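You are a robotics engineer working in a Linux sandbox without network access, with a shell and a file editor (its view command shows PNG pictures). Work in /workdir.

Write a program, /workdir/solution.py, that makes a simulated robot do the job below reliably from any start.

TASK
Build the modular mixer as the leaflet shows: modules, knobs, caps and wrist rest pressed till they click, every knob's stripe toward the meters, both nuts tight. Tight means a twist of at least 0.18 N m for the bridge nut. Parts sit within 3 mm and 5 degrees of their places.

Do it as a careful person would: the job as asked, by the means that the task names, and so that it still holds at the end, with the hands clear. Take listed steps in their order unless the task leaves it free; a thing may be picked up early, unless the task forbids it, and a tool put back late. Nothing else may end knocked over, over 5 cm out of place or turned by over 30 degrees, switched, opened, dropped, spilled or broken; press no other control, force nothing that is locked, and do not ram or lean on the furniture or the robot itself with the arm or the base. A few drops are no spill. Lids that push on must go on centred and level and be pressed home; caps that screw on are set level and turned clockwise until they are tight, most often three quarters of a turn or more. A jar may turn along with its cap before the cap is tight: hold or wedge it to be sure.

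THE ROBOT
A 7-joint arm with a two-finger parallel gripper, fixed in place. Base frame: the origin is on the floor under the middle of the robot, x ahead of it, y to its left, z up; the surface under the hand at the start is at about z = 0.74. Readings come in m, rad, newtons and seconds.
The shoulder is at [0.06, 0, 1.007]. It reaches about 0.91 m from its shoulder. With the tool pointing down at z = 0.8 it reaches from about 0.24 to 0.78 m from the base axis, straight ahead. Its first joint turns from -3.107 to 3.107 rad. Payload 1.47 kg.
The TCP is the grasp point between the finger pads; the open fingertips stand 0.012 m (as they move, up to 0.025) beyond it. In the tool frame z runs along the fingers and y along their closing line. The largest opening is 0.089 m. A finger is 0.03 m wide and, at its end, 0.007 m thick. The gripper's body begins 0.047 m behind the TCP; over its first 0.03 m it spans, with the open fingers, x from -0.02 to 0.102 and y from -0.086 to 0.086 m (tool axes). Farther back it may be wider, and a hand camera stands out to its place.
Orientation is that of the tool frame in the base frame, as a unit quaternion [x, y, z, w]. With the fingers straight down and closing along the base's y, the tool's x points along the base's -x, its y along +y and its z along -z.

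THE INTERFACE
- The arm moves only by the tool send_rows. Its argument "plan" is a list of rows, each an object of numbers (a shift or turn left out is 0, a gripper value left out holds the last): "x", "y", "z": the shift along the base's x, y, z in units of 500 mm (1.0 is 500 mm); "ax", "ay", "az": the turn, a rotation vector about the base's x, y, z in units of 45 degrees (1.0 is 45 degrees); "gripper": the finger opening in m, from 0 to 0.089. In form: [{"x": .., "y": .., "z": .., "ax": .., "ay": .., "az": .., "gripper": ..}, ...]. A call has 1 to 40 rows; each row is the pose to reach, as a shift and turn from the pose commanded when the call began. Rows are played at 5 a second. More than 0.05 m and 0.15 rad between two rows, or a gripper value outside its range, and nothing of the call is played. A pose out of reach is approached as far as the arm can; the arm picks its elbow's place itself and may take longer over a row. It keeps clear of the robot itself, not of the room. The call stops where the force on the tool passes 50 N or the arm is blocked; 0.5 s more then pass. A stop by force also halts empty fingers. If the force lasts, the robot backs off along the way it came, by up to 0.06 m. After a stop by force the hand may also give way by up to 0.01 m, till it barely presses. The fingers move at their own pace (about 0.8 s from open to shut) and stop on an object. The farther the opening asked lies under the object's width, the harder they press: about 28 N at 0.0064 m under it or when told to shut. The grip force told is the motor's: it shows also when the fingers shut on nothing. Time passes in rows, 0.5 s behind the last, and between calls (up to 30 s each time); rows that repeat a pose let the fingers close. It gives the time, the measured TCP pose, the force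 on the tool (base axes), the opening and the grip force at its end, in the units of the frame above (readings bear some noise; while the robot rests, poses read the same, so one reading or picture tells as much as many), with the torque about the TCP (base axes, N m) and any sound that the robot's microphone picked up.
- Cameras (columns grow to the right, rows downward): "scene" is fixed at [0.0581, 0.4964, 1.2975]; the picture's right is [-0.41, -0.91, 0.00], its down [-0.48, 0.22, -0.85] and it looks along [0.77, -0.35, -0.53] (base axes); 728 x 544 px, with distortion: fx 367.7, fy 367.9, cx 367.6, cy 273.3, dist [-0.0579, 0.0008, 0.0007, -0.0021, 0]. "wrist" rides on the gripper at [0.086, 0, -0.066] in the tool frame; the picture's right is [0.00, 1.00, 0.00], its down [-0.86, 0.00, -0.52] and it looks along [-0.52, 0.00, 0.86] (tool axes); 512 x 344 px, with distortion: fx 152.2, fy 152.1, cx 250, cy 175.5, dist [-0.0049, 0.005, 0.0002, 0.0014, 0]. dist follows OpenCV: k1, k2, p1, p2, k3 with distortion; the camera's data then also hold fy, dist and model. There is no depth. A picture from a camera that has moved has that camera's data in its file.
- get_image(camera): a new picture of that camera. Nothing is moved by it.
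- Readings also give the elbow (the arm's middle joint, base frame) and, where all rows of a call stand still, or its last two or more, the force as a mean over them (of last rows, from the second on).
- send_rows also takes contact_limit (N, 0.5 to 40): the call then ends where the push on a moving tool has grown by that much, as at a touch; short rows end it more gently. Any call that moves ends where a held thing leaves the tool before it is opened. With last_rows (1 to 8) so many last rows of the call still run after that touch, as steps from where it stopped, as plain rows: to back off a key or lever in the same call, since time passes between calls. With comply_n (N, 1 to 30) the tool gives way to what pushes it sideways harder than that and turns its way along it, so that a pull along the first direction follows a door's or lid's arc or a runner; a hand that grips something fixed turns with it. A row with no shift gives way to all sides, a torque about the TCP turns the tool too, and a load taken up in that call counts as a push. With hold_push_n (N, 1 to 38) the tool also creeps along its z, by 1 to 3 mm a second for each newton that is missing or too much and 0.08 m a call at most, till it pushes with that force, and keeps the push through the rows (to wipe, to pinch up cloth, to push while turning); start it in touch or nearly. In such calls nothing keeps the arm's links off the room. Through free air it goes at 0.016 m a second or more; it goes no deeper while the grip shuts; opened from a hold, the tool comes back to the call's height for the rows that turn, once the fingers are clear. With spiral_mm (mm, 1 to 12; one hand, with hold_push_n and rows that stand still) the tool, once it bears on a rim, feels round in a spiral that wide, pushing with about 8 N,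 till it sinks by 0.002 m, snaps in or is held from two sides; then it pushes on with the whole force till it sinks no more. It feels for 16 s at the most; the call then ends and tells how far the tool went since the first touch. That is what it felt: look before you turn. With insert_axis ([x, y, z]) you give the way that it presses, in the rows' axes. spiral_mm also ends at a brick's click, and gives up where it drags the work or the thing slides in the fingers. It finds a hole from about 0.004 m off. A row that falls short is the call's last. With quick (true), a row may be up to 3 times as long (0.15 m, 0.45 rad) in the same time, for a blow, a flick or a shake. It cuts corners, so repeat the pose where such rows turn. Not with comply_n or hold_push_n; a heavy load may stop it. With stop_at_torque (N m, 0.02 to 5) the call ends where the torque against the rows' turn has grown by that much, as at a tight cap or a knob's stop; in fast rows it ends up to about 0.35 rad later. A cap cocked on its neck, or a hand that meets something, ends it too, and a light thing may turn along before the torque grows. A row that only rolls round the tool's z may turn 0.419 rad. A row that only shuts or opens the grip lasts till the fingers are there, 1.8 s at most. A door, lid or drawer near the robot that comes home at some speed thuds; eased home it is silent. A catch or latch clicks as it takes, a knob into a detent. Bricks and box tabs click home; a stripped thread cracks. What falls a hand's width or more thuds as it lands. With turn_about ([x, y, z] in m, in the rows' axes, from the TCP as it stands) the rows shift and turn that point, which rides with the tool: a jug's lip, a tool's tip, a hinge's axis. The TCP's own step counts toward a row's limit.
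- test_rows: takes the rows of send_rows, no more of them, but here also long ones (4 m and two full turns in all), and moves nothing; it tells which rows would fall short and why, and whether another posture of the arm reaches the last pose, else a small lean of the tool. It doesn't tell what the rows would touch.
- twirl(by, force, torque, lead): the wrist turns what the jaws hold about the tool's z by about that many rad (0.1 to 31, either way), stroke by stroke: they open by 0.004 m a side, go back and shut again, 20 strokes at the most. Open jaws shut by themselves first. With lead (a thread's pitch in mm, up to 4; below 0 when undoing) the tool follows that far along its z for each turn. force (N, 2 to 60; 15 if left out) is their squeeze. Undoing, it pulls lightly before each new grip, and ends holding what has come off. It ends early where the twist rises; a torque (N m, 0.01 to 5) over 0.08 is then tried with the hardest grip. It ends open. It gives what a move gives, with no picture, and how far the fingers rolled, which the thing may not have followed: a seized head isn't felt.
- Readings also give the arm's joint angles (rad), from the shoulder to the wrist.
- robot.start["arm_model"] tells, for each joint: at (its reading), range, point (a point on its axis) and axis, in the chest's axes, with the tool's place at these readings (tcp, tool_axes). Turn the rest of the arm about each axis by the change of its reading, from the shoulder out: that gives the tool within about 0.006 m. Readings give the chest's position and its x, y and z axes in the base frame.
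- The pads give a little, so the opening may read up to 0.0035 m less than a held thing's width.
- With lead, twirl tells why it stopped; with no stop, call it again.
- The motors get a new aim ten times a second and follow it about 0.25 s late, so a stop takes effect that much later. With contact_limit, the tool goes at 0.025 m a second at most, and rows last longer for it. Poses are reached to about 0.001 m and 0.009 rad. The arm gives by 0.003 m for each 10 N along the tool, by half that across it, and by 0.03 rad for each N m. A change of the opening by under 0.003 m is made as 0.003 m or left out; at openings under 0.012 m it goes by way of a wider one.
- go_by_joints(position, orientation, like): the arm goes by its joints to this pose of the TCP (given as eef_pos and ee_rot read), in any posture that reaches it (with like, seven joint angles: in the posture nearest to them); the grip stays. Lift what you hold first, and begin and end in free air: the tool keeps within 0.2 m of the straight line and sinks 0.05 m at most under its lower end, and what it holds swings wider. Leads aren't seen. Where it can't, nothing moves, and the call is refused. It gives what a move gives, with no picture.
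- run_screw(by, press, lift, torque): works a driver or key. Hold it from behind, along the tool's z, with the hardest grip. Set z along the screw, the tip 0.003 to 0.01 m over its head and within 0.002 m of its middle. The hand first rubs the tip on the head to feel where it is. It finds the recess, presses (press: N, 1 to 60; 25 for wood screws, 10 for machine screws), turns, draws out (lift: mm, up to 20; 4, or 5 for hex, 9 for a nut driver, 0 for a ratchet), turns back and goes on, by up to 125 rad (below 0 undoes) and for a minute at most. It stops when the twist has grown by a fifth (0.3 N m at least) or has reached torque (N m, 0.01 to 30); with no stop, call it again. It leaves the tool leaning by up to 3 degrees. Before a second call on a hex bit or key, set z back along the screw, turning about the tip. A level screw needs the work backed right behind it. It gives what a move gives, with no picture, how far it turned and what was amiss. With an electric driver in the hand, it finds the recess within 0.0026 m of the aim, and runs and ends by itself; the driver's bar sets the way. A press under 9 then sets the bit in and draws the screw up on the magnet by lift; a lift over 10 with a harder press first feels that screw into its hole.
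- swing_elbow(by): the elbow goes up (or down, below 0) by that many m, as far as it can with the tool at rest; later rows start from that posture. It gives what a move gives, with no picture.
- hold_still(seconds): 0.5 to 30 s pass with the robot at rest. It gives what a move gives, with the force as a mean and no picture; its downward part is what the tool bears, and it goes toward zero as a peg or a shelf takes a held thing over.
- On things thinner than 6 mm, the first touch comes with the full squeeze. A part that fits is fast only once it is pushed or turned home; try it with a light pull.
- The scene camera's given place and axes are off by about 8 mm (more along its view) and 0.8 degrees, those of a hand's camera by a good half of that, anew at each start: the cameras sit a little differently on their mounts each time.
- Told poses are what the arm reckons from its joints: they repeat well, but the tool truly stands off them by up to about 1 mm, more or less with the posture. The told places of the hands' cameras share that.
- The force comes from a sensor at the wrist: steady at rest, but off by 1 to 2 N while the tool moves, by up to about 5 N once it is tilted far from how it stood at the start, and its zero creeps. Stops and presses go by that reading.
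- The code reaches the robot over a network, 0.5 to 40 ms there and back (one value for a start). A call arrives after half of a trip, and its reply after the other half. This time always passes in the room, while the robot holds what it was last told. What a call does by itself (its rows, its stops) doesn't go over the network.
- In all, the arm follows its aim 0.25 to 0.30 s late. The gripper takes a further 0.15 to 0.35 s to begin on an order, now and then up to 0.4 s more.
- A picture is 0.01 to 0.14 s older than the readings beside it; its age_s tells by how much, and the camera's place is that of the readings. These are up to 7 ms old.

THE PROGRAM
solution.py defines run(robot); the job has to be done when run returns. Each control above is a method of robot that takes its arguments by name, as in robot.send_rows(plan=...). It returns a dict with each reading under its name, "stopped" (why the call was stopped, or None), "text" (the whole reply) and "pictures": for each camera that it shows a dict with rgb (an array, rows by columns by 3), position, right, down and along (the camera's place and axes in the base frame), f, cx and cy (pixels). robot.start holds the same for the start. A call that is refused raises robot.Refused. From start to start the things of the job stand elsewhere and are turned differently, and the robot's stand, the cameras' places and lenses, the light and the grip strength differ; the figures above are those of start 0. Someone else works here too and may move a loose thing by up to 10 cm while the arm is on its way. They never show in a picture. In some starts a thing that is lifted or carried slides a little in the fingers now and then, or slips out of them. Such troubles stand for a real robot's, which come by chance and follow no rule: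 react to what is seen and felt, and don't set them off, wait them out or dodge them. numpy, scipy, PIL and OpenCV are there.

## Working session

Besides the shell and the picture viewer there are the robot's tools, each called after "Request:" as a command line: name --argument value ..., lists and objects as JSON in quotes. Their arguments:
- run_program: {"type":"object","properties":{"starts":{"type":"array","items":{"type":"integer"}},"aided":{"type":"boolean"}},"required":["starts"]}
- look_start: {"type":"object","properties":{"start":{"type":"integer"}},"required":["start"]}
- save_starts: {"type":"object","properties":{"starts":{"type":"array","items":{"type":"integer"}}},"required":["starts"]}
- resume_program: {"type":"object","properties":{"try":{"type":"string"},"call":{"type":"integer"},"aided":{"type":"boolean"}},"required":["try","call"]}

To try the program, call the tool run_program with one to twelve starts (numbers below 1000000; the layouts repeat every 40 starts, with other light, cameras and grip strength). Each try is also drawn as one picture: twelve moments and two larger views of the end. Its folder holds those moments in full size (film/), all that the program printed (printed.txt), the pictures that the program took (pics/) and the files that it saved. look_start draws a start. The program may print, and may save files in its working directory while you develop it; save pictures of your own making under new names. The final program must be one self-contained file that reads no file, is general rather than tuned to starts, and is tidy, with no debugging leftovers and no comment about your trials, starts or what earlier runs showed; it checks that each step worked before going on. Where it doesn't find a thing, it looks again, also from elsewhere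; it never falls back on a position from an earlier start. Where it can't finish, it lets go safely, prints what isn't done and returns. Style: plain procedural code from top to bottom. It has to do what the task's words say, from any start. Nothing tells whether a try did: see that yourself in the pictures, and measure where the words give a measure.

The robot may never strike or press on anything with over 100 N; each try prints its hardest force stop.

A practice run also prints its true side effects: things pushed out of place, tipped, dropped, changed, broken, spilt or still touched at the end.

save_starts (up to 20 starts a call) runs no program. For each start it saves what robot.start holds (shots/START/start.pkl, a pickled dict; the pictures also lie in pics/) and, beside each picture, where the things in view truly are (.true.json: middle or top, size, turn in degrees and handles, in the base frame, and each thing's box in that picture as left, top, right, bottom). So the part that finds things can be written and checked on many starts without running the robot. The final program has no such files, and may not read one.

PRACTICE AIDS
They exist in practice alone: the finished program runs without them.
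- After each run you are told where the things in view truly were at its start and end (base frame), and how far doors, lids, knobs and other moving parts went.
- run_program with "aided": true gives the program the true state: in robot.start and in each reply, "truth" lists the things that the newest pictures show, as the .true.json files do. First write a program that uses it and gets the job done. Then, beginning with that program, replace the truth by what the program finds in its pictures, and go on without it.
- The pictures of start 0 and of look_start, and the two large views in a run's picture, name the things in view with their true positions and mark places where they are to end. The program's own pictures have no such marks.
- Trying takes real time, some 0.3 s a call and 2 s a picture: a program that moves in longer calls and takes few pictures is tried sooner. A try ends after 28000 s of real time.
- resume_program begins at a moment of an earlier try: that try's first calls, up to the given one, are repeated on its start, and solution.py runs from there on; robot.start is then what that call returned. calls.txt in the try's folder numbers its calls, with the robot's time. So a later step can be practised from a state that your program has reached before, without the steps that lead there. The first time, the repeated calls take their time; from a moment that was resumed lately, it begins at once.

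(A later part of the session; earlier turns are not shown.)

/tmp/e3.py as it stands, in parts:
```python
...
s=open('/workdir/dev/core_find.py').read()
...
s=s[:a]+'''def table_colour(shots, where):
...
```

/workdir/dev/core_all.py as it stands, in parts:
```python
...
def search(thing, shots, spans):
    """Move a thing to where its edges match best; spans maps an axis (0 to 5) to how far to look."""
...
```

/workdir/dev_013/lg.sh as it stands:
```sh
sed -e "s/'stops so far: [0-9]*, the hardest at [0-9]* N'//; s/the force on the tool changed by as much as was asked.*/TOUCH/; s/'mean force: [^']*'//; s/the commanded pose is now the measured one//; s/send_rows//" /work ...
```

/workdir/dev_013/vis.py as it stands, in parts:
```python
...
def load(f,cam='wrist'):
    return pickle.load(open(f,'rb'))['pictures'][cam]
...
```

```bash
cd /workdir; cp -r dev dev_020; cat dev/lg.sh; sh dev/lg.sh 020_start176 90 215 170
```

```text
#!/bin/sh
# lg.sh RUN from to : compact log between call numbers
awk -v a=${2:-0} -v b=${3:-99999} '{ if (match($0,/^  #[0-9]+/)) n=substr($0,4,RLENGTH-3)+0; if (n>=a && n<=b) print }' /workdir/runs/$1/log.txt | sed -e 's/ joints allow a turn about the tool.s z of: \[[^]]*\]//' -e 's/; the commanded pose now lies.*//' -e "s/'contact_limit': /cl/; s/'hold_push_n': /hp/; s/ j7 [-0-9.]* j3 [-0-9.]*//; s/ j7 [-0-9.]*//; s/^ *//" | cut -c1-${4:-200}
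#90 3 t221 p[434.1 440.1 809.5] F[0.1 -0.4 0.2] Tz0.06 w17.5 g0
#91 4 t222 p[434.3 440.2 849.6] F[0.4 -0.1 0.2] Tz0.02 w17.5 g0
ADVANCE module3.None tries 1 call 91
#92 27 t229 p[316.6 320.8 1000.2] F[0.3 0.4 0.2] Tz0.01 w88.5 g0
#93 go_by_joints t230 p[316.3 320.7 1000.2] F[0.2 -0.2 -0.1] Tz0.02 w88.5 g0
#94 14 t234 p[418.4 406.4 868.7] F[0.3 0.0 -0.5] Tz0.01 w88.5 g0
confirm @95 module3.None True 0.76 (448.4 440.4 739.8|-166.4 -0.0 0.0) moved 0.9 ERR[-0.6 -0.6 0.2|0.6] tilt 0 line
inspect module3.line (448.4 440.4 739.8|-166.4 -0.0 0.0) ERR[-0.6 -0.6 0.2|0.6] tilt 0 line
PLAN module3.line cost 0.01 w8 tilt 0 spin -0.6 seat (22.0 -2.0 7.7|0.0 0.0 0.0) 0.3s
#96 10 t238 p[447.9 443.6 839.9] F[0.1 0.2 -0.7] Tz0.00 w54.5 g0
confirm @97 module3.line True 0.66 (447.6 440.0 739.8|-166.5 -0.0 0.0) moved 0.9 ERR[-1.4 -1.0 0.2|0.5] tilt 0 line
#98 2 t239 p[447.0 443.9 839.9] F[0.1 0.5 -0.2] Tz0.01 w19.5 g0
#99 2 t240 p[447.3 444.1 833.8] F[0.6 0.1 -0.6] Tz0.01 w19.5 g0
#100 7{cl6} t242 p[446.9 443.5 804.8] F[0.6 0.3 0.0] Tz0.01 w19.5 g0
#101 3 t244 p[447.0 443.5 804.9] F[0.7 0.2 0.0] Tz0.03 w8.0 g28
#102 26 t250 p[537.5 57.3 860.7] F[0.5 0.6 -3.1] Tz0.01 w8.0 g28
frame @103 0.79 (0.6 -0.1 0.0|-0.1 0.0 0.0) ERR[-0.4 -0.7 -0.5|0.0] tilt 0 mixe
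grip @103 module3.line 0.71 change (1.0 0.1 -0.5|0.1 1.4 0.1) ERR[-0.7 -0.3 0.3|0.2] tilt 0 line
#104 2 t251 p[537.5 57.1 852.8] F[0.3 0.1 -2.4] Tz0.01 w8.0 g28
#105 2 t252 p[538.7 56.9 852.5] F[0.1 0.2 -2.7] Tz0.00 w8.0 g28
#106 2 t253 p[537.4 57.3 852.5] F[0.2 0.5 -3.1] Tz0.00 w8.0 g27
#107 2 t254 p[538.3 56.9 852.9] F[0.3 0.1 -2.5] Tz0.01 w8.0 g28
lined True (-0.0 -0.7 40.5|0.1 -0.1 -0.3)
#108 23{cl3} t255 p[537.9 56.3 845.1] F[0.2 0.3 -2.6] Tz0.01 w8.0 g28 stopped in row 6: TOUCH
above 32.7
#109 6{hp8} t257 p[537.2 57.2 842.8] F[-6.3 0.5 5.3] Tz-0.10 w8.0 g28
above 30.3
#110 6{hp8} t259 p[537.0 57.1 842.5] F[-7.4 0.5 6.2] Tz-0.10 w8.5 g28
above 30.0
#111 6{hp8, 'spiral_mm': np.int64(3)} t262 p[535.2 57.0 824.6] F[0.5 0.0 -1.8] Tz-0.04 w8.0 g28 the tool went since the first touch: [-0.0017, -0.0001, -0.0182] stopped i
above 13.2
#112 6{hp16} t264 p[537.5 57.8 823.8] F[-4.1 0.6 13.2] Tz-0.11 w8.0 g28
above 12.3
#113 6{hp25} t266 p[537.8 57.6 823.7] F[-6.9 1.3 21.6] Tz-0.14 w8.0 g27
above 12.2
#114 6{hp33} t268 p[538.2 57.5 823.3] F[-10.7 0.9 29.9] Tz-0.14 w8.0 g28
above 11.9
FEED module3.line False
#115 11{cl14} t270 p[536.2 56.7 845.2] F[0.4 0.1 -2.6] Tz0.00 w8.0 g28
#116 3 t272 p[538.0 56.7 860.0] F[0.4 0.3 -2.5] Tz0.00 w8.0 g28
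frame @117 0.76 (0.0 0.0 0.0|-0.0 0.0 -0.0) ERR[-0.5 -0.7 -0.5|0.0] tilt 0 mixe
grip @117 module3.line 0.68 change (1.3 -0.0 -0.8|0.2 1.2 -0.0) ERR[-0.3 0.1 0.8|0.1] tilt 1 line
#118 2 t273 p[538.1 57.3 850.5] F[0.6 0.3 -2.5] Tz0.00 w8.0 g28
lined True (0.0 -0.1 39.3|0.1 -0.0 0.1)
#119 23{cl3} t275 p[537.7 57.1 837.6] F[0.9 0.1 -2.5] Tz0.00 w8.0 g28 stopped in row 9: TOUCH
above 26.4
#120 6{hp8} t277 p[538.0 57.6 830.1] F[-2.0 -0.6 4.0] Tz0.01 w8.0 g28
above 18.9
#121 6{hp16} t279 p[538.2 57.5 818.7] F[-4.0 0.3 7.2] Tz0.01 w8.0 g28
above 7.5
#122 6{hp25} t280 p[537.9 57.4 811.3] F[-11.5 0.2 22.5] Tz0.00 w8.0 g28 heard: snap
FEED module3.line True
#123 3 t283 p[537.8 57.5 811.3] F[0.1 0.6 0.0] Tz0.00 w17.5 g0
#124 4 t284 p[537.7 57.8 840.4] F[0.2 0.7 -0.7] Tz-0.01 w17.5 g0
PRESS module3.line True : snap
ADVANCE module4.None tries 1 call 124
#125 20 t289 p[369.4 304.4 861.5] F[0.3 0.3 -0.1] Tz0.01 w88.7 g0
confirm @126 module4.None True 0.92 (428.1 274.6 759.9|6.0 -87.5 0.0) moved 0.1 ERR[-0.0 -1.4 0.1|0.0] tilt 87 guit
inspect module4.None (428.1 274.6 759.9|6.0 -87.5 0.0) ERR[-0.0 -1.4 0.1|0.0] tilt 87 guit
PLAN module4.None cost 1.33 w8 tilt 42 spin -1.2 land (424.0 296.0 739.8|6.0 0.0 0.0) side [ 0.  0. -1.] 0.7s
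#127 18 t294 p[360.5 264.9 812.3] F[0.6 -0.6 0.5] Tz0.09 w54.8 g0
confirm @128 module4.None True 0.83 (427.7 274.5 759.9|6.2 -87.5 -0.0) moved 0.4 ERR[-0.4 -1.5 0.1|0.2] tilt 87 guit
#129 2 t296 p[360.6 264.7 812.2] F[0.7 -0.3 0.8] Tz0.06 w20.0 g0
#130 2 t297 p[360.3 264.4 805.5] F[0.7 0.2 0.1] Tz-0.02 w20.0 g0
#131 7{cl6} t299 p[360.4 264.3 777.6] F[0.6 0.1 0.5] Tz0.01 w20.0 g0
#132 3 t300 p[360.4 264.4 777.7] F[1.5 -0.9 1.0] Tz-0.02 w8.0 g28
#133 21 t305 p[439.0 294.6 825.4] F[1.2 0.3 -2.9] Tz0.01 w8.0 g28
#134 12{cl3} t308 p[438.5 294.6 810.0] F[0.7 0.5 -2.6] Tz0.02 w8.0 g28 stopped in row 11: TOUCH
#135 3 t309 p[438.7 294.7 809.9] F[0.7 0.7 -0.7] Tz0.05 w17.5 g0
#136 4 t311 p[438.8 295.1 849.8] F[0.6 0.2 -0.3] Tz0.00 w17.5 g0
ADVANCE module4.None tries 2 call 136
#137 12 t314 p[380.1 290.9 868.9] F[0.7 0.0 0.2] Tz0.00 w88.7 g0
confirm @138 module4.None True 0.89 (423.0 295.7 739.8|6.4 0.0 0.0) moved 0.8 ERR[-0.0 -0.3 0.2|0.4] tilt 0 guit
inspect module4.guitar (423.0 295.7 739.8|6.4 0.0 0.0) ERR[-0.0 -0.3 0.2|0.4] tilt 0 guit
PLAN module4.guitar cost 0.01 w8 tilt 0 spin -0.6 seat (-22.0 -2.0 7.7|0.0 0.0 0.0) 0.3s
#139 8 t317 p[423.4 293.8 840.1] F[0.7 0.1 0.1] Tz0.00 w54.8 g0
confirm @140 module4.guitar True 0.82 (422.6 295.7 739.8|6.1 -0.0 0.0) moved 0.4 ERR[-0.4 -0.3 0.2|0.1] tilt 0 guit
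#141 2 t319 p[423.5 293.6 839.1] F[0.8 -0.2 -0.2] Tz0.00 w20.0 g0
#142 2 t320 p[422.9 292.8 834.1] F[0.3 -0.2 0.4] Tz0.01 w20.0 g0
#143 7{cl6} t322 p[423.3 292.9 804.6] F[0.7 0.5 0.5] Tz0.00 w20.0 g0
#144 3 t324 p[423.2 292.7 804.6] F[0.1 -0.6 0.7] Tz0.02 w8.0 g28
#145 22 t329 p[538.7 14.3 860.7] F[0.8 0.5 -2.4] Tz0.01 w8.0 g28
frame @146 0.75 (-0.2 -0.1 0.0|0.4 -0.0 0.0) ERR[-0.3 -0.9 -0.5|0.4] tilt 0 mixe
grip @146 module4.guitar 0.74 change (0.7 -0.1 -0.8|0.0 0.0 0.1) ERR[-0.1 -1.1 0.9|-0.4] tilt 0 guit
#147 2 t330 p[539.5 14.0 851.8] F[0.5 0.0 -2.1] Tz0.01 w8.0 g28
#148 2 t331 p[539.5 14.0 852.0] F[0.3 0.2 -2.2] Tz0.00 w8.0 g28
#149 2 t332 p[540.2 13.4 851.5] F[0.3 0.2 -2.4] Tz0.00 w8.0 g28
#150 2 t333 p[538.9 12.9 851.7] F[0.6 0.3 -2.5] Tz0.01 w8.0 g27
lined True (-0.8 0.4 39.8|0.2 0.1 -0.2)
#151 23{cl3} t335 p[539.1 13.7 836.0] F[2.4 0.2 -4.2] Tz0.01 w8.0 g28 stopped in row 10: TOUCH
above 24.1
#152 6{hp16} t337 p[539.7 13.7 822.6] F[-3.2 0.6 8.4] Tz0.03 w8.0 g28
above 10.7
#153 6{hp25} t339 p[539.7 13.7 811.7] F[-9.8 0.9 23.8] Tz0.00 w8.0 g28 heard: snap
FEED module4.guitar True
#154 3 t341 p[539.6 13.7 811.7] F[0.6 0.2 0.7] Tz0.01 w17.5 g0
#155 4 t343 p[538.9 13.6 839.5] F[0.7 -0.1 -0.1] Tz-0.01 w17.5 g0
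PRESS module4.guitar True : snap
ADVANCE knob12.blue tries 0 call 155
#156 13 t349 p[377.1 -17.8 819.2] F[0.1 0.5 0.0] Tz0.00 w88.7 g0
confirm @157 knob12.blue True 0.86 (376.3 27.5 740.0|-128.1 0.0 0.0) moved 0.1 ERR[-0.7 -0.5 0.0|-0.1] tilt 0 push
inspect knob12.blue (376.3 27.5 740.0|-128.1 0.0 0.0) ERR[-0.7 -0.5 0.0|-0.1] tilt 0 push
PLAN knob12.blue cost 0.00 w18 tilt 0 spin -0.4 seat (-66.0 26.0 46.2|0.0 0.0 0.0) 0.3s
#158 20 t354 p[375.6 27.4 803.8] F[0.5 0.0 0.5] Tz0.01 w64.8 g0
confirm @159 knob12.blue True 0.95 (376.8 26.9 740.0|-128.4 0.0 0.0) moved 0.7 ERR[-0.2 -1.1 0.0|-0.4] tilt 0 push
#160 2 t356 p[376.4 27.1 803.8] F[0.2 0.2 0.1] Tz0.01 w30.0 g0
#161 2 t357 p[376.8 26.8 794.8] F[1.2 0.2 0.1] Tz0.01 w30.0 g0
#162 7{cl6} t358 p[377.1 26.9 769.3] F[0.6 0.3 0.3] Tz0.00 w30.0 g0
#163 3 t360 p[377.1 26.9 769.3] F[1.0 0.0 0.3] Tz0.01 w18.0 g28
#164 26 t366 p[510.7 -32.2 838.1] F[1.0 0.1 0.4] Tz0.02 w18.0 g28
frame @165 0.60 (-0.0 0.2 0.0|-0.2 -0.0 0.0) ERR[-0.5 -0.9 -0.5|0.2] tilt 0 mixe
grip @165 knob12.blue 0.69 change (-0.0 -0.3 -0.3|0.6 -6.1 0.2) ERR[-0.8 -1.1 -0.3|-1.2] tilt 0 push
#166 2 t367 p[512.8 -30.1 838.1] F[0.7 -0.1 0.4] Tz0.01 w18.0 g28
frame @167 0.62 (-0.2 -0.0 0.0|-0.2 -0.0 -0.0) ERR[-0.5 -1.2 -0.5|-0.0] tilt 0 mixe
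grip @167 knob12.blue 0.68 change (-0.1 0.2 -0.1|0.1 -0.4 -0.6) ERR[-0.6 -1.8 0.1|-1.3] tilt 6 push
#168 2 t368 p[512.4 -30.8 829.8] F[1.0 0.2 0.2] Tz0.01 w18.0 g28
#169 2 t369 p[512.3 -29.6 829.7] F[0.6 -0.2 0.3] Tz-0.01 w18.0 g28
#170 2 t370 p[511.5 -30.3 829.8] F[0.4 0.2 0.0] Tz0.01 w18.0 g28
#171 2 t371 p[512.3 -30.7 829.8] F[0.4 -0.2 0.0] Tz0.00 w18.0 g29
lined True (-0.7 -0.2 14.6|-0.4 0.2 -0.3)
#172 10{cl3} t374 p[512.4 -30.0 817.5] F[-0.3 0.4 1.8] Tz0.01 w18.0 g28 stopped in row 9: TOUCH
above 2.3
#173 6{hp14} t375 p[513.1 -30.1 815.7] F[-5.4 0.6 13.8] Tz0.00 w18.0 g28
above 0.5
#174 6{hp20} t377 p[513.2 -30.1 815.6] F[-8.0 0.9 19.8] Tz-0.01 w18.0 g28
above 0.4
FEED knob12.blue True
#175 3 t380 p[512.6 -30.2 817.6] F[0.7 0.2 0.1] Tz0.00 w27.2 g0
#176 4 t381 p[512.1 -30.1 846.1] F[1.0 0.2 -0.1] Tz0.00 w27.2 g0
#177 2 t382 p[512.1 -30.1 845.8] F[0.7 0.3 -0.1] Tz0.01 w27.2 g0
#178 2 t383 p[510.1 -31.3 845.7] F[1.5 0.2 0.0] Tz0.00 w0.0 g23
#179 6{cl3} t385 p[510.9 -31.1 830.9] F[1.1 0.6 1.3] Tz-0.01 w0.0 g22 stopped in row 6: TOUCH
#180 6{hp22} t387 p[511.8 -31.2 828.4] F[-7.2 1.2 22.4] Tz0.00 w0.0 g22
#181 6{hp30} t388 p[511.9 -31.3 828.2] F[-11.2 1.0 30.5] Tz0.00 w0.0 g22
#182 2 t389 p[510.5 -31.4 844.0] F[1.1 0.3 0.2] Tz0.00 w0.0 g22
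tamp knob12.blue -0.9
PRESS knob12.blue False 
ADVANCE knob12.blue tries 1 call 182
#183 14 t395 p[509.4 13.7 864.8] F[1.2 -0.4 0.1] Tz0.00 w88.7 g0
#185 25 t401 p[482.4 -67.2 864.2] F[1.1 0.1 0.2] Tz0.01 w88.7 g0
confirm @186 knob12.blue True 0.87 (510.5 -31.8 785.3|91.2 0.0 -0.0) moved 0.0 ERR[-0.5 -0.8 -0.7|0.2] tilt 0 push
inspect knob12.blue (510.5 -31.8 785.3|91.2 0.0 -0.0) ERR[-0.5 -0.8 -0.7|0.2] tilt 0 push
PLAN knob12.blue cost 0.30 w18 tilt 0 spin -0.3 land (592.0 -184.0 740.0|91.2 -0.0 0.0) side [ 0.  0. -1.] 0.8s
#187 16 t407 p[510.4 -31.4 849.3] F[0.8 0.4 0.1] Tz-0.01 w64.8 g0
confirm @188 knob12.blue True 0.93 (509.8 -31.8 785.3|91.1 0.0 -0.0) moved 0.7 ERR[-1.2 -0.8 -0.7|0.1] tilt 0 push
#189 2 t408 p[510.3 -31.4 849.2] F[1.0 0.3 0.4] Tz0.00 w30.0 g0
#190 2 t409 p[510.1 -31.2 839.8] F[0.6 0.2 0.0] Tz0.01 w30.0 g0
#191 7{cl6} t411 p[509.9 -30.8 814.5] F[0.5 0.0 0.1] Tz0.01 w30.0 g0
#192 3 t413 p[509.6 -30.8 814.5] F[-0.5 -0.3 0.6] Tz0.01 w18.0 g28 heard: snap
#193 15 t416 p[591.5 -183.6 785.2] F[0.9 0.4 0.5] Tz0.00 w18.5 g28 heard: pop, pop
#194 12{cl3} t419 p[591.9 -183.0 770.6] F[0.8 -0.1 0.8] Tz-0.01 w18.5 g28 stopped in row 11: TOUCH
#195 3 t420 p[591.9 -183.0 770.6] F[1.0 0.0 0.5] Tz0.00 w27.2 g0
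#196 4 t422 p[591.7 -183.2 810.4] F[0.2 0.2 0.3] Tz0.01 w27.2 g0
ADVANCE knob9.blue tries 0 call 196
#197 9 t427 p[562.5 -112.1 818.8] F[0.1 -0.9 3.0] Tz0.02 w89.2 g0
confirm @198 knob9.blue True 0.82 (607.0 -125.2 740.0|17.2 -0.0 0.0) moved 0.0 ERR[0.0 -1.2 -0.0|-0.8] tilt 0 push
inspect knob9.blue (607.0 -125.2 740.0|17.2 -0.0 0.0) ERR[0.0 -1.2 -0.0|-0.8] tilt 0 push
PLAN knob9.blue cost 0.06 w18 tilt 0 spin 1.7 seat (66.0 26.0 46.2|0.0 0.0 0.0) 0.3s
#199 19 t432 p[606.1 -124.4 804.1] F[0.4 0.7 0.5] Tz0.01 w64.8 g0
confirm @200 knob9.blue True 0.86 (607.0 -124.5 740.0|17.4 -0.0 0.0) moved 0.7 ERR[-0.0 -0.5 -0.0|-0.6] tilt 0 push
#201 2 t433 p[606.6 -124.2 804.5] F[1.0 0.7 0.7] Tz0.00 w30.0 g0
#202 2 t434 p[606.5 -123.9 794.6] F[0.3 0.4 0.2] Tz-0.01 w30.0 g0
#203 7{cl6} t436 p[606.5 -124.3 768.7] F[0.8 0.4 0.1] Tz0.01 w30.0 g0
#204 3 t438 p[606.4 -124.4 769.2] F[1.0 0.1 0.1] Tz0.00 w18.0 g28
#205 20 t443 p[505.5 100.1 838.5] F[0.9 0.2 0.7] Tz0.01 w18.0 g27
frame @206 0.16 (4.0 -1.7 -0.0|-0.1 -0.0 0.0) ERR[-11.9 10.9 -0.5|-6.1] tilt 0 mixe
LOSE frame0.None (535.1 38.9 740.0|91.9 -0.0 0.0) call 206 by ['advance', 'mount', 'line_up', 'see_frame']
RECOVER ['frame0.None', 'module1.master', 'module2.mic', 'module3.line', 'module4.guitar'] call 206
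#207 40 t452 p[546.0 83.1 900.2] F[0.6 0.7 0.2] Tz0.00 w18.0 g28
#208 2 t452 p[545.9 83.0 900.0] F[0.5 0.6 0.3] Tz0.00 w18.0 g28
#210 20 t457 p[490.3 35.5 900.6] F[0.5 0.9 0.2] Tz0.01 w18.0 g28
#212 20 t462 p[552.7 -2.1 900.6] F[0.6 0.8 -0.2] Tz0.00 w18.0 g27
FOUND 12s mount (-0.4 2.2 4.0|-0.3 0.2 0.1) missing []
frame0.None (547.1 27.5 740.0|98.1 -0.0 0.0) ERR[0.1 -0.5 -0.5|0.1] tilt 0 mixe
module1.master (539.8 93.1 747.7|98.1 -0.0 0.0) ERR[-0.2 -0.9 0.0|0.1] tilt 0 mast
module2.mic (558.4 -37.5 747.7|98.1 -0.0 0.0) ERR[-1.6 7.5 -19.0|0.1] tilt 45 micr
module3.line (546.0 49.6 747.7|98.1 -0.0 0.0) ERR[-0.0 -0.4 0.0|0.1] tilt 0 line
module4.guitar (552.2 6.0 747.7|98.1 -0.0 0.0) ERR[0.2 -1.0 0.0|0.1] tilt 0 guit
#214 12 t476 p[511.9 90.3 838.3] F[0.3 0.0 0.6] Tz0.00 w18.0 g28
frame @215 0.51 (-0.2 0.2 0.0|0.0 -0.0 0.0) ERR[-0.1 -0.7 -0.5|0.2] tilt 0 mixe
grip @215 knob9.blue 0.61 change (-0.6 0.0 0.0|-0.2 -2.0 -0.2) ERR[-0.3 -0.1 -0.1|-0.7] tilt 0 push
```

View /workdir/runs/020_start176/film.png

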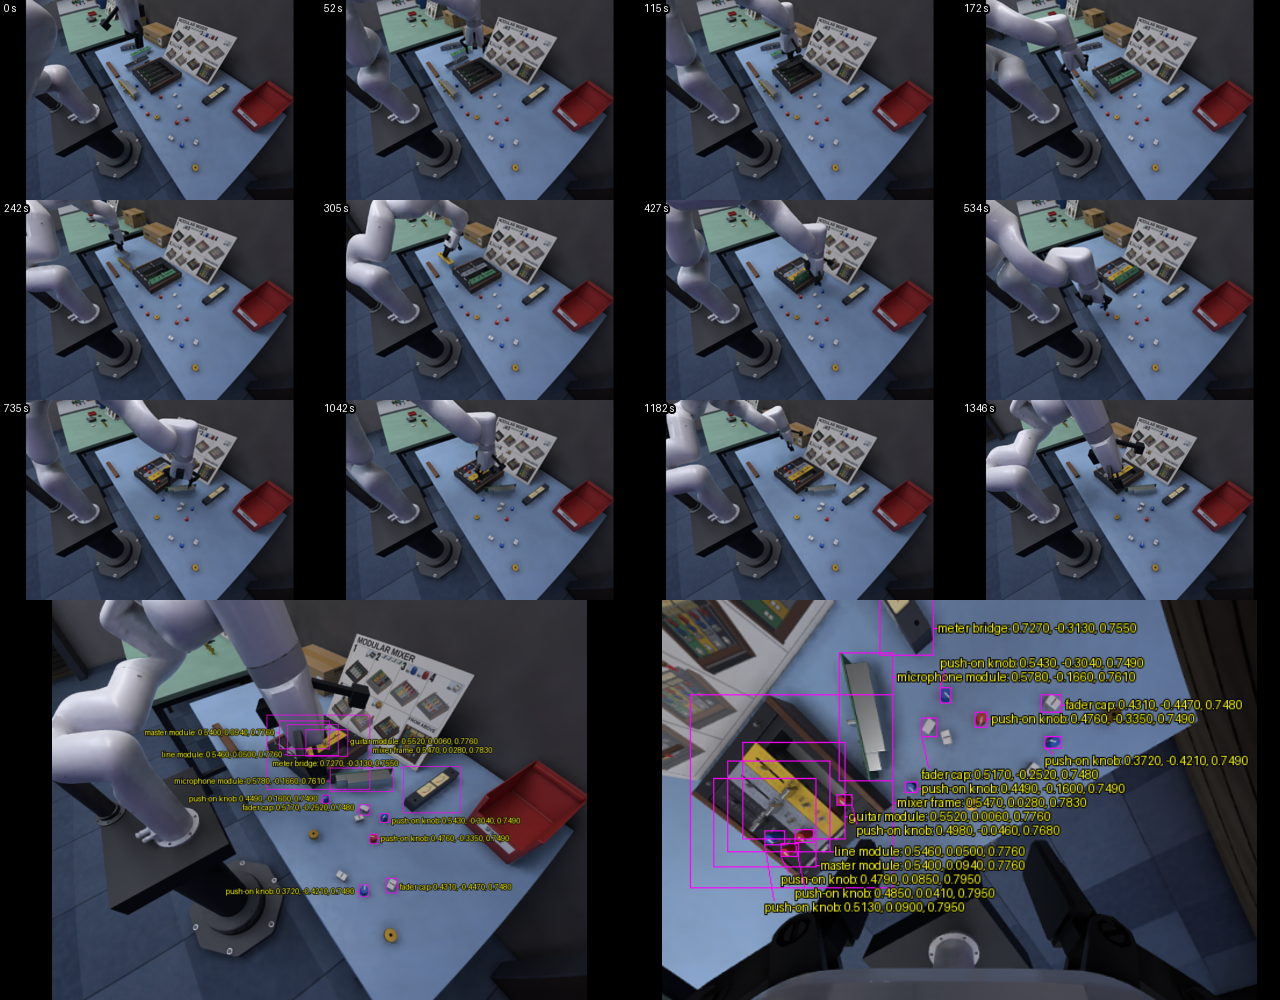

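```bash
cd /workdir; export OMP_NUM_THREADS=1; cat dev/sn.py | head -40; cat > /tmp/k.py <<'E'
import pickle,numpy as np
def snaps(run):
    f=open('/workdir/runs/%s/snaps.pkl'%run,'rb'); S={}
    while True:
        try: s=pickle.load(f)
        except EOFError: return S
        S[s['n']]=s
S=snaps('020_start176')
for n in (165,167,184,186,188,198):
    print(n)
    for u in S[n]['truth']:
        if 'microphone' in u['name'] or 'frame' in u['name'] or ('knob' in u['name'] and u['centre'][2]>0.77): print('  ',u['name'],u['centre'],u['yaw'],u['tilt'])
E
python3 /tmp/k.py; grep -h "^PRESS" runs/01[5-9]_*/log.txt runs/020_*/log.txt | sed 's/[0-9]*\.[a-zA-Z]*//' | sort | uniq -c; grep -l "^tamp knob" runs/01[5-9]_*/log.txt runs/020_*/log.txt
```

```text
FILES=['core_all.py','devtools.py']
exec(open('/workdir/dev/load.py').read())
import zlib
def snaps(run):
    out={}
    with open('/workdir/runs/%s/snaps.pkl'%run,'rb') as f:
        while True:
            try: d=pickle.load(f)
            except EOFError: break
            out[d['n']]=d
    return out
def shot_of(d):
    s=dict(d['shot']); s['rgb']=np.float32(cv2.imdecode(d['png'],1)); s.pop('tint',None); return s
def restore(d):
    import copy
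    things[:]=copy.deepcopy(d['things']); state['mount']=d['mount']
    if d['table'] is not None: state['table']=d['table']
    return shot_of(d)
def ck(run,n):
    f=max((g for g in glob.glob('/workdir/runs/%s/ck*.z'%run) if int(g[-6:-2])<=n),default=None) or min(glob.glob('/workdir/runs/%s/ck*.z'%run))
    d=pickle.loads(zlib.decompress(open(f,'rb').read())); state.update(d['state']); state.setdefault('misled',[]); state.setdefault('balked',[]); things[:]=d['things']; return f
def pic(d,scale=2,marks=True):
    s=restore(d); im=overlay(s,things if marks else [],scale); cv2.putText(im,str(d['n']),(5,20),0,0.7,(0,255,255),2); return im
if __name__=='__main__' and len(sys.argv)>2 and sys.argv[0].endswith('sn.py'):
    ims=[]; S={}
    sc=float(sys.argv[1])
    for a in sys.argv[2:]:
        if '_' in a: S=snaps(a); continue
        n=min(S,key=lambda k:abs(k-int(a.rstrip('r')))); ims.append(pic(S[n],sc,not a.endswith('r')))
    tile(ims,1 if len(ims)==1 else 2 if len(ims)<=4 or sc>1.1 else 3)
165
   mixer frame [0.534, 0.036, 0.783] 92.0 0
   microphone module [0.539, -0.03, 0.776] 92.0 0
   push-on knob [0.511, -0.032, 0.818] 93.0 0
167
   mixer frame [0.534, 0.036, 0.783] 92.0 0
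   microphone module [0.539, -0.03, 0.776] 92.0 0
   push-on knob [0.511, -0.03, 0.818] 93.0 6
184
   mixer frame [0.534, 0.036, 0.783] 92.0 0
   microphone module [0.539, -0.03, 0.776] 92.0 0
   push-on knob [0.511, -0.031, 0.795] 91.0 0
186
   mixer frame [0.534, 0.036, 0.783] 92.0 0
   microphone module [0.539, -0.03, 0.776] 92.0 0
   push-on knob [0.511, -0.031, 0.795] 91.0 0
188
   mixer frame [0.534, 0.036, 0.783] 92.0 0
   microphone module [0.539, -0.03, 0.776] 92.0 0
   push-on knob [0.511, -0.031, 0.795] 91.0 0
198
   mixer frame [0.547, 0.028, 0.783] 98.0 0
   microphone module [0.558, -0.04, 0.798] 98.0 61
     42 PRESS bridge True 
    168 PRESS cap True : snap
      2 PRESS knob False 
    346 PRESS knob True : snap
      1 PRESS module False 
    183 PRESS module True : snap
      1 PRESS rest False 
     42 PRESS rest True : snap
runs/019_start174/log.txt
runs/020_start176/log.txt
```

```bash
cd /workdir; cat dev/core_models.py
```

```text
from itertools import islice, product

import cv2
import numpy as np
from scipy import ndimage
from scipy.spatial.transform import Rotation

TABLE = 0.74
MM = 0.001
UP = np.array([0.0, 0.0, 1.0])
BAYS = {"mic": -66, "guitar": -22, "line": 22, "master": 66}

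PLATES = {"mic": (0.1, 0.38, -0.37), "guitar": (1.35, 0.35, -0.15), "line": (0.17, -0.02, -0.2), "master": (0.22, -0.03, -0.87)}
DECK = 0.0447
PATIENCE = 14

state = {}
things = []


# ---------------------------------------------------------------- poses

def pose(position=(0, 0, 0), turn=(0, 0, 0)):
    """A 4 x 4 pose from a position and a rotation vector or matrix."""
    out = np.eye(4)
    turn = np.asarray(turn, float)
    out[:3, :3] = turn if turn.ndim == 2 else cv2.Rodrigues(turn)[0]
    out[:3, 3] = position
    return out


def inverse(a):
    return pose(-a[:3, :3].T @ a[:3, 3], a[:3, :3].T)


def apply(a, points):
    return points @ a[:3, :3].T + a[:3, 3]


def shifted(a, by):
    return pose(a[:3, 3] + by, a[:3, :3])


def turn_between(a, b):
    return Rotation.from_matrix(b[:3, :3] @ a[:3, :3].T).as_rotvec()


def heading(v):
    return np.arctan2(v[1], v[0])


def wrap(angle):
    return (angle + np.pi) % (2 * np.pi) - np.pi


def flat(x, y, yaw, z=TABLE):
    return pose((x, y, z), (0, 0, yaw))


def local(x, y, z):
    return pose(np.array([x, y, z]) * MM)


# ---------------------------------------------------------------- the parts, in mm

def line(a, b, gap, n1=(0, 0, 0), n2=(0, 0, 0), rounding=0.0):
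    """Edge samples: point, direction, the normals of the two faces that meet there, and the edge's radius."""
    a, b = np.array(a, float), np.array(b, float)
    length = np.linalg.norm(b - a)
    n = max(1, int(round(length / gap)))
    return [np.r_[(a + (b - a) * (i + 0.5) / n) * MM, (b - a) / length, n1, n2, rounding * MM] for i in range(n)]


def outline(x0, x1, y0, y1, z, gap):
    c = [(x0, y0, z), (x1, y0, z), (x1, y1, z), (x0, y1, z)]
    return sum((line(c[i - 1], c[i], gap) for i in range(4)), [])


def box_edges(box, gap, rounding=0.0):
    out, eye = [], np.eye(3)
    inner = np.array(box) + rounding * np.array([1, -1, 1, -1, 1, -1])
    for i, j, k in ((0, 1, 2), (1, 2, 0), (2, 0, 1)):
        for sj, sk in ((0, 0), (0, 1), (1, 0), (1, 1)):
            a = eye[j] * inner[2 * j + sj] + eye[k] * inner[2 * k + sk]
            if box[2 * i + 1] - box[2 * i] > 4:
                out += line(a + eye[i] * (inner[2 * i] + 1), a + eye[i] * (inner[2 * i + 1] - 1),
                            gap, eye[j] * (2 * sj - 1), eye[k] * (2 * sk - 1), rounding)
    return out


def circle(count):
    return [np.array([np.cos(a), np.sin(a), 0]) for a in np.arange(count) * 2 * np.pi / count]


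def ring(x, y, z, radius, count, face=0):
    return [np.r_[(np.array([x, y, z]) + radius * r) * MM, np.cross(UP, r), face * UP, abs(face) * r, 0]
            for r in circle(count)]


def mark(points, beside, normal):
    """Samples of a mark: a point on it, a step across it to either side, its face's normal."""
    return [np.r_[np.array(p) * MM, np.array(beside) * MM, normal] for p in points]


def hole(x, y, z, face, beside):
    return sum((mark([(x, y, z)], beside * r, face * UP) for r in circle(12)[:6]), [])


def skin(boxes, gap):
    """Points all over the faces of some boxes."""
    points = []
    for box in np.array(boxes).reshape(-1, 3, 2):
        grid = np.stack(np.meshgrid(*[np.linspace(a, b, int((b - a) / gap) + 2) for a, b in box], indexing="ij"), -1)
        points.append(grid[np.pad(np.zeros(np.array(grid.shape[:3]) - 2, bool), 1, constant_values=True)])
    return np.vstack(points)


def model(boxes, edges, cones=(), hides=None, marks=(), pinches=()):
    """boxes: the solid; cones: (x, y, z0, r0, z1, r1) whose flanks show as edges;
    pinches: (centre, closing axis, width, how far the fingertips may pass the centre, from most to least; drawback)."""
    boxes = np.array(boxes, float) * MM
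    low, high = boxes[:, 0::2].min(0), boxes[:, 1::2].max(0)
    corners = np.array([[b[i], b[2 + j], b[4 + k]] for b in boxes for i in (0, 1) for j in (0, 1) for k in (0, 1)])
    return {"boxes": boxes, "hides": boxes if hides is None else np.array(hides, float) * MM, "corners": corners,
            "skin": skin(boxes, 0.006), "edges": np.array(edges), "cones": np.array(cones, float).reshape(-1, 6) * MM,
            "marks": np.array(marks).reshape(-1, 9), "middle": (low + high) / 2, "half": (high - low) / 2,
            "pinches": [(np.array(c) * MM, np.array(a, float), w * MM, np.array(d) * MM, k)
                        for c, a, w, d, k in pinches]}


def frame_model():
    walls = [(-116.5, -89.5, -123, 123, 0, 41), (89.5, 116.5, -123, 123, 0, 41),
             (-116.5, -105, -123, 123, 0, 45), (105, 116.5, -123, 123, 0, 45),
             (-105, 105, -122, -83, 0, 41), (-105, 105, 79, 122, 0, 41),
             (-105, 105, -122, -97.5, 0, 45), (-105, 105, 93.5, 122, 0, 45), (-105, 105, -122, 122, 0, 6)]
    walls += [(x - 1, x + 1, -83, 79, 0, 37) for x in (-44, 0, 44)]
    edges = []
    for s in (-1, 1):
        walls += [(s * 88 - 3, s * 88 + 3, 103, 109, 45, 85), (s * 70 - 2.5, s * 70 + 2.5, -109.5, -104.5, 45, 53)]
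        edges += line((s * 116.5, -117, 44.1), (s * 116.5, 117, 44.1), 7, UP, (s, 0, 0))
        edges += line((s * 116.5, -117, 0.7), (s * 116.5, 117, 0.7), 10, -UP, (s, 0, 0))
        edges += line((-102, s * 121.6, 0), (102, s * 121.6, 0), 10, -UP, (0, s, 0))
        edges += line((s * 105, -120, 45), (s * 105, -99, 45), 4) + line((s * 105, 95, 45), (s * 105, 120, 45), 4)
        edges += line((-102, s * 121.6, 45), (102, s * 121.6, 45), 6, UP, (0, s, 0))
        edges += line((s * 89.5, -78, 41), (s * 89.5, 75, 41), 7)
        edges += line((-85, s * 81 - 2, 41), (85, s * 81 - 2, 41), 7)
    for x in BAYS.values():
        edges += outline(x - 12, x + 12, 60.5, 65.7, 19, 6)
    return model(walls, edges, [(s * 88, 106.7, 50, 2.7, 82, 2.7) for s in (-1, 1)])


def module_model():
    plate, tab = (-21.4, 21.4, -94.6, 94.6, 34.2, 37), (-11.8, 11.8, -6, 0, 37, 56.5)
    stem = (-1.5, 1.5, -62, -54, 37, 47)
    cans = [(-19.9, 19.9, -79.3, 50, 0.2, 34), (-19.9, 19.9, 50, 79.3, 12.6, 34)]
    edges = box_edges(plate, 4) + box_edges(tab, 3) + box_edges(stem, 3) + box_edges(cans[0], 6) + box_edges(cans[1], 5)
    edges += outline(-1.8, 1.8, -80, -25, 37, 6) + ring(0, 62, 38, 5.3, 10) + ring(0, 28, 38, 5.3, 10)
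    return model([plate, tab, stem, *cans] + [(-2.5, 2.5, y - 2.5, y + 2.5, 37, 49) for y in (28, 62)], edges,
                 [(0, y, 40, 2.5, 48, 2.5) for y in (28, 62)],
                 pinches=[((0, -3, 55), (0, 1, 0), 8, (15, 12, 9, 7, 5, 3), 0), ((0, -3, 50), (1, 0, 0), 24, (10, 7, 4), 0.4),
                          ((0, -30, 18.6), (0, 0, 1), 37, (4, 0, -4), 1)]
                 + [((0, y, 18.6), (0, 0, 1), 37, (4, 0, -4, -9), 1.5) for y in (-30, -62, 12, 40)]
                 + [((0, y, 30), (1, 0, 0), 43, (6, 3), 1.5) for y in (-60, -30, 45, 70)])


def bar_pinches(width, height, depths):
    return [((x, 0, height / 2), axis, size, depths, abs(x) / 40)
            for x in (0, -35, 35, -70, 70) for axis, size in (((0, 1, 0), width), ((0, 0, 1), height))]


def bridge_model():
    body = (-103.7, 103.7, -17.8, 17.8, 0, 30)
    edges, dials = box_edges(body, 5), []
    for s in (-1, 1):
        edges += outline(s * 32.3 - 30.2, s * 32.3 + 30.2, -15.3, 10.8, 30, 5) + ring(s * 87.5, 3.5, 30, 3.7, 10)
        edges += ring(s * 87.5, 3.5, 0, 3.7, 10)
        dials += mark([(0, y, 30) for y in (-11, -5, 1, 7)], (s * 9, 0, 0), UP)
        dials += mark([(0, -17.8, z) for z in (7, 12, 18, 23)], (s * 9, 0, 0), (0, -1, 0))
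    return model([body], edges, marks=dials, pinches=bar_pinches(36, 30, (3, 0, -3, -6)))


def rest_model():
    body = (-103, 103, -15, 15, 0, 16.5)
    return model([body], box_edges(body, 3.5, 3.5), hides=[(-102, 102, -14, 14, 1, 15.5)],
                 marks=hole(-70, 0, 0, -1, 6) + hole(70, 0, 0, -1, 6),
                 pinches=bar_pinches(30, 16.5, (4.5, 2, -1, -4)))


def round_boxes(radius, z0, z1):
    return [(-a * radius, a * radius, -b * radius, b * radius, z0, z1) for a, b in ((1, 0.35), (0.76, 0.76), (0.35, 1))]


def knob_model():
    return model(round_boxes(9.3, 0, 18), ring(0, 0, 17.8, 8.1, 24) + ring(0, 0, 0, 9.5, 20, -1),
                 [(0, 0, 1, 9.5, 16, 8.7)], round_boxes(7.8, 0, 18), hole(0, 0, 0, -1, 6.5),
                 [((0, 0, 9), r, *((18, (5, 2, 0, -2, -4), 0) if i % 2 else (18.7, (5, 2, 0, -2, -4), 0.45)))
                  for i, r in enumerate(circle(16)[:8])] + [((0, 0, 9), UP, 18, (5, 2, -1), 0.5)])


def cap_model():
    body = (-8, 8, -12, 12, 0, 16)
    return model([body], box_edges(body, 2, 1.5) + outline(-6, 6, -1, 1, 16, 2), hides=[(-7.5, 7.5, -11.5, 11.5, 0, 16)],
                 marks=mark([(x, 0, 16) for x in (-5, -3, -1, 1, 3, 5)], (0, 4, 0), UP)
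                 + mark([(0, y, 0) for y in (-2.5, -1.5, -0.5, 0.5, 1.5, 2.5)], (4.5, 0, 0), -UP),
                 pinches=[((0, 0, 8), axis, width, (4, 2, 0, -2, -4), 0) for axis, width in zip(np.eye(3), (16, 24, 16))])


def nut_model():
    edges = ring(0, 0, 16, 12.2, 28) + ring(0, 0, 16, 3, 12) + ring(0, 0, 5, 12.4, 28, -1) + ring(0, 0, 0, 3, 12)
    edges += ring(0, 0, 0, 8.5, 18, -1)
    return model(round_boxes(12.8, 5, 16) + round_boxes(8.5, 0, 5), edges, [(0, 0, 6, 12.5, 15, 12.5)],
                 round_boxes(11.5, 5, 16) + round_boxes(7.5, 0, 5), hole(0, 0, 16, 1, 8),
                 [((0, 0, 10.5), r, 26, (5, 2, 0, -2), 0) for r in circle(16)[:8]] + [((0, 0, 8), UP, 16, (6, 3, 0), 0.5)])


MODELS = {"frame": frame_model(), "module": module_model(), "bridge": bridge_model(), "rest": rest_model(),
          "knob": knob_model(), "cap": cap_model(), "nut": nut_model()}
SIDES = [(0, 0, -1), (0, 0, 1), (0, 1, 0), (0, -1, 0), (1, 0, 0), (-1, 0, 0)]
RESTS_ON = {"module": [SIDES[0], (0.999, 0, -0.044), (-0.999, 0, -0.044)], "bridge": SIDES[:4], "rest": SIDES[:4],
            "knob": SIDES[:3], "cap": SIDES[:3] + SIDES[4:5], "nut": SIDES[:3] + [(0, 0.758, -0.652)]}
SMALL = ("knob", "cap", "nut")
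SEATS = ([("module", name, local(x, -2, 7.7)) for name, x in BAYS.items()]
         + [("knob", colour, local(x, y, 46.2)) for colour, y in (("red", 60), ("blue", 26)) for x in BAYS.values()]
         + [("cap", "white", local(x, -60, 45)) for x in BAYS.values()]
         + [("bridge", None, local(0, 103, 45)), ("rest", None, local(0, -107, 45))]
         + [("nut", "gold", local(x, 106.5, 75)) for x in (-87.5, 87.5)])

# For each kind: the height over its seat at which it is clear of it, the height under which it has found its way in,
# the pushes to try with it in the fingers, and those to try with the fingertips on top of it, till it clicks.
FITTING = {"module": (0.04, 0.026, (16, 25, 33), (30, 38)), "knob": (0.015, 0.005, (14, 20), (22, 30)),
           "cap": (0.014, 0.005, (12, 18), (20, 28)), "bridge": (0.044, 0.028, (), (10,)),
           "rest": (0.012, 0.0035, (), (26, 33, 38)), "nut": (0.014, 0.0085, (), (4,))}


def known():
    return [t for t in things if t["pose"] is not None]


def missing(kind=None):
    return [t for t in things if t["pose"] is None and t["tries"] < PATIENCE and kind in (None, t["kind"])]


def loose():
    return [t for t in known() if t["kind"] != "frame" and "seat" not in t and "grip" not in t]


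def held():
    return next((t for t in things if "grip" in t), None)


def base():
    """The frame with the long parts that are mounted on it."""
    return things[:1] + [t for t in things if "seat" in t and t["kind"] not in SMALL]


def put(thing, place):
    """Note a thing's pose; what is mounted on the frame goes with it."""
    thing["pose"] = place
    for part in things if thing["kind"] == "frame" else ():
        if "seat" in part:
            part["pose"] = None if place is None else place @ part["seat"]


def middle(thing):
    return apply(thing["pose"], MODELS[thing["kind"]]["middle"])


def resting(kind, down, x, y, yaw, floor=TABLE):
    """The pose of a part with that side down and its middle over x, y; yaw is the heading of its longest level axis."""
    shape = MODELS[kind]
    up = -np.array(down) / np.linalg.norm(down)
    long = np.eye(3)[np.argmax(shape["half"] * (np.abs(up) < 0.5))]
    across = np.cross(up, long) / np.linalg.norm(np.cross(up, long))
    place = flat(0, 0, yaw) @ pose(turn=np.array([np.cross(across, up), across, up]))
    centre = apply(place, shape["middle"])
    return shifted(place, (x - centre[0], y - centre[1], floor - apply(place, shape["corners"])[:, 2].min()))


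def upright(thing):
    return thing["pose"][2, 2] > 0.8


def propped(thing):
    """Whether a part lies on or against something else, not flat on the table."""
    kind, place = thing["kind"], thing["pose"]
    level = max(-place[2, :3] @ np.array(down) for down in RESTS_ON[kind] + SIDES) > 0.9995
    return not level or apply(place, MODELS[kind]["corners"])[:, 2].min() > TABLE + 0.002


def fingertip(width):
    """How far the fingertips stand beyond the TCP at this opening."""
    return float(np.interp(width, [0, 0.02, 0.04, 0.06, 0.075, 0.089], [24.5, 25, 24.1, 20.9, 17.2, 12.3])) * MM


def hand_boxes(width):
    """The fingers and the gripper's body as boxes in the tool frame."""
    tip, w = fingertip(width), width / 2
    boxes = [(-0.04, 0.04, -0.056, 0.056, -0.16, -0.047)]
    for a, b, z0, z1 in ((0, 0.007, -0.018, 0), (0, 0.012, -0.043, -0.018), (0, 0.022, -0.055, -0.043),
                         (0, 0.047, -0.09, -0.055)):
        boxes += [(-0.015, 0.015, w + a, w + b, tip + z0, tip + z1), (-0.015, 0.015, -w - b, -w - a, tip + z0, tip + z1)]
    return np.array(boxes)
```

```bash
cd /workdir; n=$(grep -n "^tamp knob" runs/019_start174/log.txt | head -1 | cut -d: -f1); sed -n "$((n-22)),$((n+22))p" runs/019_start174/log.txt | cut -c1-170; grep -n "^tamp" runs/019_start174/log.txt; cat > /tmp/s.py <<'E'
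import re,glob,sys,numpy as np
kind=sys.argv[1]
for f in sorted(glob.glob('/workdir/runs/01[89]_*/log.txt')+glob.glob('/workdir/runs/02*/log.txt')):
    L=open(f).read().split('\n'); 
    for i,l in enumerate(L):
        if l.startswith('FEED '+kind):
            j=i
            while not L[j].startswith('lined'): j-=1
            seq=[x for x in L[j+1:i] if x.strip().startswith('#')]
            F=[re.search(r'F\[(.*?)\]',x).group(1).split() for x in seq]
            hp=[(re.search(r"hold_push_n': (\d+)",x) or [0,'t'])[1]+('S' if 'spiral' in x else '')+('*' if 'snap' in x else '') for x in seq]
            print(' '.join(hp))
E
for k in knob cap module rest; do echo $k; python3 /tmp/s.py $k | sort | uniq -c | sort -rn | head -8; done
```

```text
grip @167 knob8.red 0.72 change (-1.9 0.1 -0.3|-0.6 -5.6 0.0) ERR[0.5 -0.8 -1.3|1.0] tilt 0 push
  #168 2 t391 p[523.9 52.4 829.7] F[0.1 0.4 -0.1] Tz-0.01 w18.0 g28 j7 -1.36 j3 -0.1 joints allow a turn about the tool's z of: [4.538, -1.745]
  #169 2 t392 p[523.7 51.9 829.5] F[-0.2 0.2 -0.5] Tz-0.01 w18.0 g28 j7 -1.37 j3 -0.1 joints allow a turn about the tool's z of: [4.538, -1.745]
  #170 2 t393 p[523.8 52.2 829.5] F[0.1 0.3 -0.3] Tz-0.01 w18.0 g28 j7 -1.36 j3 -0.1 joints allow a turn about the tool's z of: [4.538, -1.745]
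  #171 2 t394 p[523.8 52.2 829.6] F[0.1 0.3 -0.5] Tz-0.01 w18.0 g27 j7 -1.36 j3 -0.1 joints allow a turn about the tool's z of: [4.538, -1.745]
lined True (0.1 -0.2 14.7|-0.1 0.1 -0.2)
  #172 10{'contact_limit': 3} t396 p[523.4 52.2 822.7] F[-0.2 0.2 -0.2] Tz-0.02 w18.0 g28 j7 -1.37 j3 -0.1 joints allow a turn about the tool's z of: [5.061, -1.745] stop
      above 7.8
  #173 6{'hold_push_n': 8} t397 p[523.8 52.0 813.8] F[-2.0 -1.4 7.5] Tz0.00 w18.0 g28 j7 -1.39 j3 -0.1 joints allow a turn about the tool's z of: [5.061, -1.745]
      above -1.1
  #174 6{'hold_push_n': 14} t399 p[524.3 51.8 813.1] F[-4.9 -1.6 13.9] Tz0.00 w18.0 g28 j7 -1.39 j3 -0.1 joints allow a turn about the tool's z of: [5.061, -1.745]
      above -1.8
  #175 6{'hold_push_n': 20} t401 p[524.5 51.8 813.0] F[-8.4 -1.8 20.4] Tz0.01 w18.0 g28 j7 -1.39 j3 -0.1 joints allow a turn about the tool's z of: [5.061, -1.745]
      above -1.9
FEED knob8.red True
  #176 3 t403 p[524.0 51.7 813.5] F[0.0 0.7 -0.3] Tz-0.01 w27.1 g0 j7 -1.39 j3 -0.1 joints allow a turn about the tool's z of: [5.061, -1.745]
  #177 4 t405 p[523.0 52.7 843.3] F[-0.1 0.5 -0.4] Tz-0.02 w27.1 g0 j7 -1.36 j3 -0.1 joints allow a turn about the tool's z of: [4.538, -1.745]
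  #178 2 t406 p[523.2 52.8 843.7] F[0.0 0.5 -0.2] Tz-0.02 w27.1 g0 j7 -1.36 j3 -0.1 joints allow a turn about the tool's z of: [4.538, -1.745]
  #179 2 t407 p[524.5 53.0 843.7] F[0.1 0.4 -0.3] Tz-0.02 w0.0 g22 j7 -1.36 j3 -0.1 joints allow a turn about the tool's z of: [4.538, -1.745]
  #180 6{'contact_limit': 3} t409 p[524.0 52.7 829.5] F[-0.3 0.4 0.1] Tz-0.01 w0.0 g22 j7 -1.37 j3 -0.1 joints allow a turn about the tool's z of: [4.538, -1.745] stopped
  #181 6{'hold_push_n': 22} t411 p[524.6 52.2 828.8] F[-9.3 -0.8 21.6] Tz-0.04 w0.0 g22 j7 -1.37 j3 -0.1 joints allow a turn about the tool's z of: [5.061, -1.745] heard:
  #182 2 t412 p[524.2 52.4 847.3] F[0.0 0.5 -0.2] Tz-0.02 w0.0 g22 j7 -1.36 j3 -0.1 joints allow a turn about the tool's z of: [4.538, -1.745]
tamp knob8.red -0.4
PRESS knob8.red True : snap
ADVANCE knob10.blue tries 0 call 182
  #183 21 t419 p[534.0 -272.1 819.8] F[0.2 0.6 -0.2] Tz-0.01 w88.8 g0 j7 -1.45 j3 -0.3 joints allow a turn about the tool's z of: [5.061, -1.745]
confirm @184 knob10.blue True 0.91 (566.0 -240.6 740.0|103.2 0.0 -0.0) moved 0.1 ERR[0.0 -0.6 -0.0|0.2] tilt 0 push
inspect knob10.blue (566.0 -240.6 740.0|103.2 0.0 -0.0) ERR[0.0 -0.6 -0.0|0.2] tilt 0 push
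PLAN knob10.blue cost 0.39 w18 tilt 0 spin -2.1 seat (66.0 26.0 46.2|0.0 0.0 0.0) 0.2s
  #185 31 t427 p[565.9 -239.7 804.6] F[0.4 0.5 -0.1] Tz-0.01 w64.8 g0 j7 1.63 j3 -0.9 joints allow a turn about the tool's z of: [1.571, -5.76]
confirm @186 knob10.blue True 0.91 (565.1 -240.7 740.0|103.3 0.0 -0.0) moved 0.9 ERR[-0.9 -0.7 -0.0|0.3] tilt 0 push
  #187 2 t429 p[565.3 -240.2 804.6] F[0.3 0.3 0.0] Tz-0.01 w30.0 g0 j7 1.62 j3 -0.9 joints allow a turn about the tool's z of: [1.571, -5.76]
  #188 2 t430 p[564.5 -240.0 795.6] F[0.1 0.5 0.0] Tz-0.02 w30.0 g0 j7 1.62 j3 -0.9 joints allow a turn about the tool's z of: [1.571, -5.76]
  #189 7{'contact_limit': 6} t432 p[564.6 -239.7 769.5] F[0.1 0.5 -0.1] Tz-0.01 w30.0 g0 j7 1.59 j3 -0.8 joints allow a turn about the tool's z of: [1.571, -5.76]
  #190 3 t433 p[564.6 -239.7 769.5] F[0.1 0.4 -0.2] Tz-0.01 w18.0 g27 j7 1.59 j3 -0.8 joints allow a turn about the tool's z of: [1.571, -5.76]
  #191 40 t442 p[529.2 19.7 838.2] F[0.2 0.5 -0.2] Tz-0.01 w18.0 g28 j7 -2.10 j3 -0.2 joints allow a turn about the tool's z of: [5.76, -1.047]
  #192 1 t443 p[529.5 19.9 838.7] F[0.1 0.4 -0.2] Tz-0.02 w18.0 g28 j7 -2.09 j3 -0.2 joints allow a turn about the tool's z of: [5.76, -1.047]
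frame @193 0.70 (0.1 0.3 -0.0|0.1 0.0 0.0) ERR[1.0 -0.9 -0.5|0.6] tilt 0 mixe
grip @193 knob10.blue 0.66 change (0.8 0.3 0.0|-0.2 2.2 -0.3) ERR[-0.5 -0.1 -0.6|-0.6] tilt 0 push
  #194 2 t444 p[528.8 20.2 830.8] F[0.1 0.5 -0.1] Tz-0.02 w18.0 g28 j7 -2.04 j3 -0.2 joints allow a turn about the tool's z of: [5.76, -1.047]
  #195 2 t445 p[529.3 21.3 830.9] F[0.1 0.7 0.0] Tz-0.01 w18.0 g28 j7 -2.04 j3 -0.2 joints allow a turn about the tool's z of: [5.76, -1.047]
  #196 2 t446 p[528.7 20.3 830.7] F[0.4 0.4 0.0] Tz-0.02 w18.0 g28 j7 -2.04 j3 -0.2 joints allow a turn about the tool's z of: [5.76, -1.047]
lined True (-0.3 -0.0 15.2|-0.1 -0.0 0.1)
  #197 10{'contact_limit': 3} t448 p[529.0 20.6 825.6] F[-0.4 1.0 0.1] Tz-0.01 w18.0 g28 j7 -2.04 j3 -0.2 joints allow a turn about the tool's z of: [5.76, -1.047] stoppe
      above 10.1
245:tamp knob8.red -0.4
619:tamp bridge17.None -0.3
653:tamp rest18.None 1.4
688:tamp nut19.gold 0.7
737:tamp nut20.gold 0.9
knob
    115 t 14*
     63 t
     37 t 8 14*
     22 t 8*
      9 t 8 8S*
      7 t 8
      2 t 8 8 14*
      2 t 14 20
cap
     49 t 12*
     21 t
     18 t 8 12*
     16 t 8 8S*
     13 t 8*
      2 t 8 8S
      2 t 8
      1 t 8 8S 12*
module
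     47 t 8 16 25*
     45 t 16 25*
     26 t
     14 t 8
      5 t 8 8 8S
      1 t 8 8 8S 16 25 33
      1 t 8 16 25 33
      1 t 16 25 33
rest
     15 t
      8 t 8
      7 t 8 8S
      1 t 8 8S 8
      1 t 8 8 8S
```

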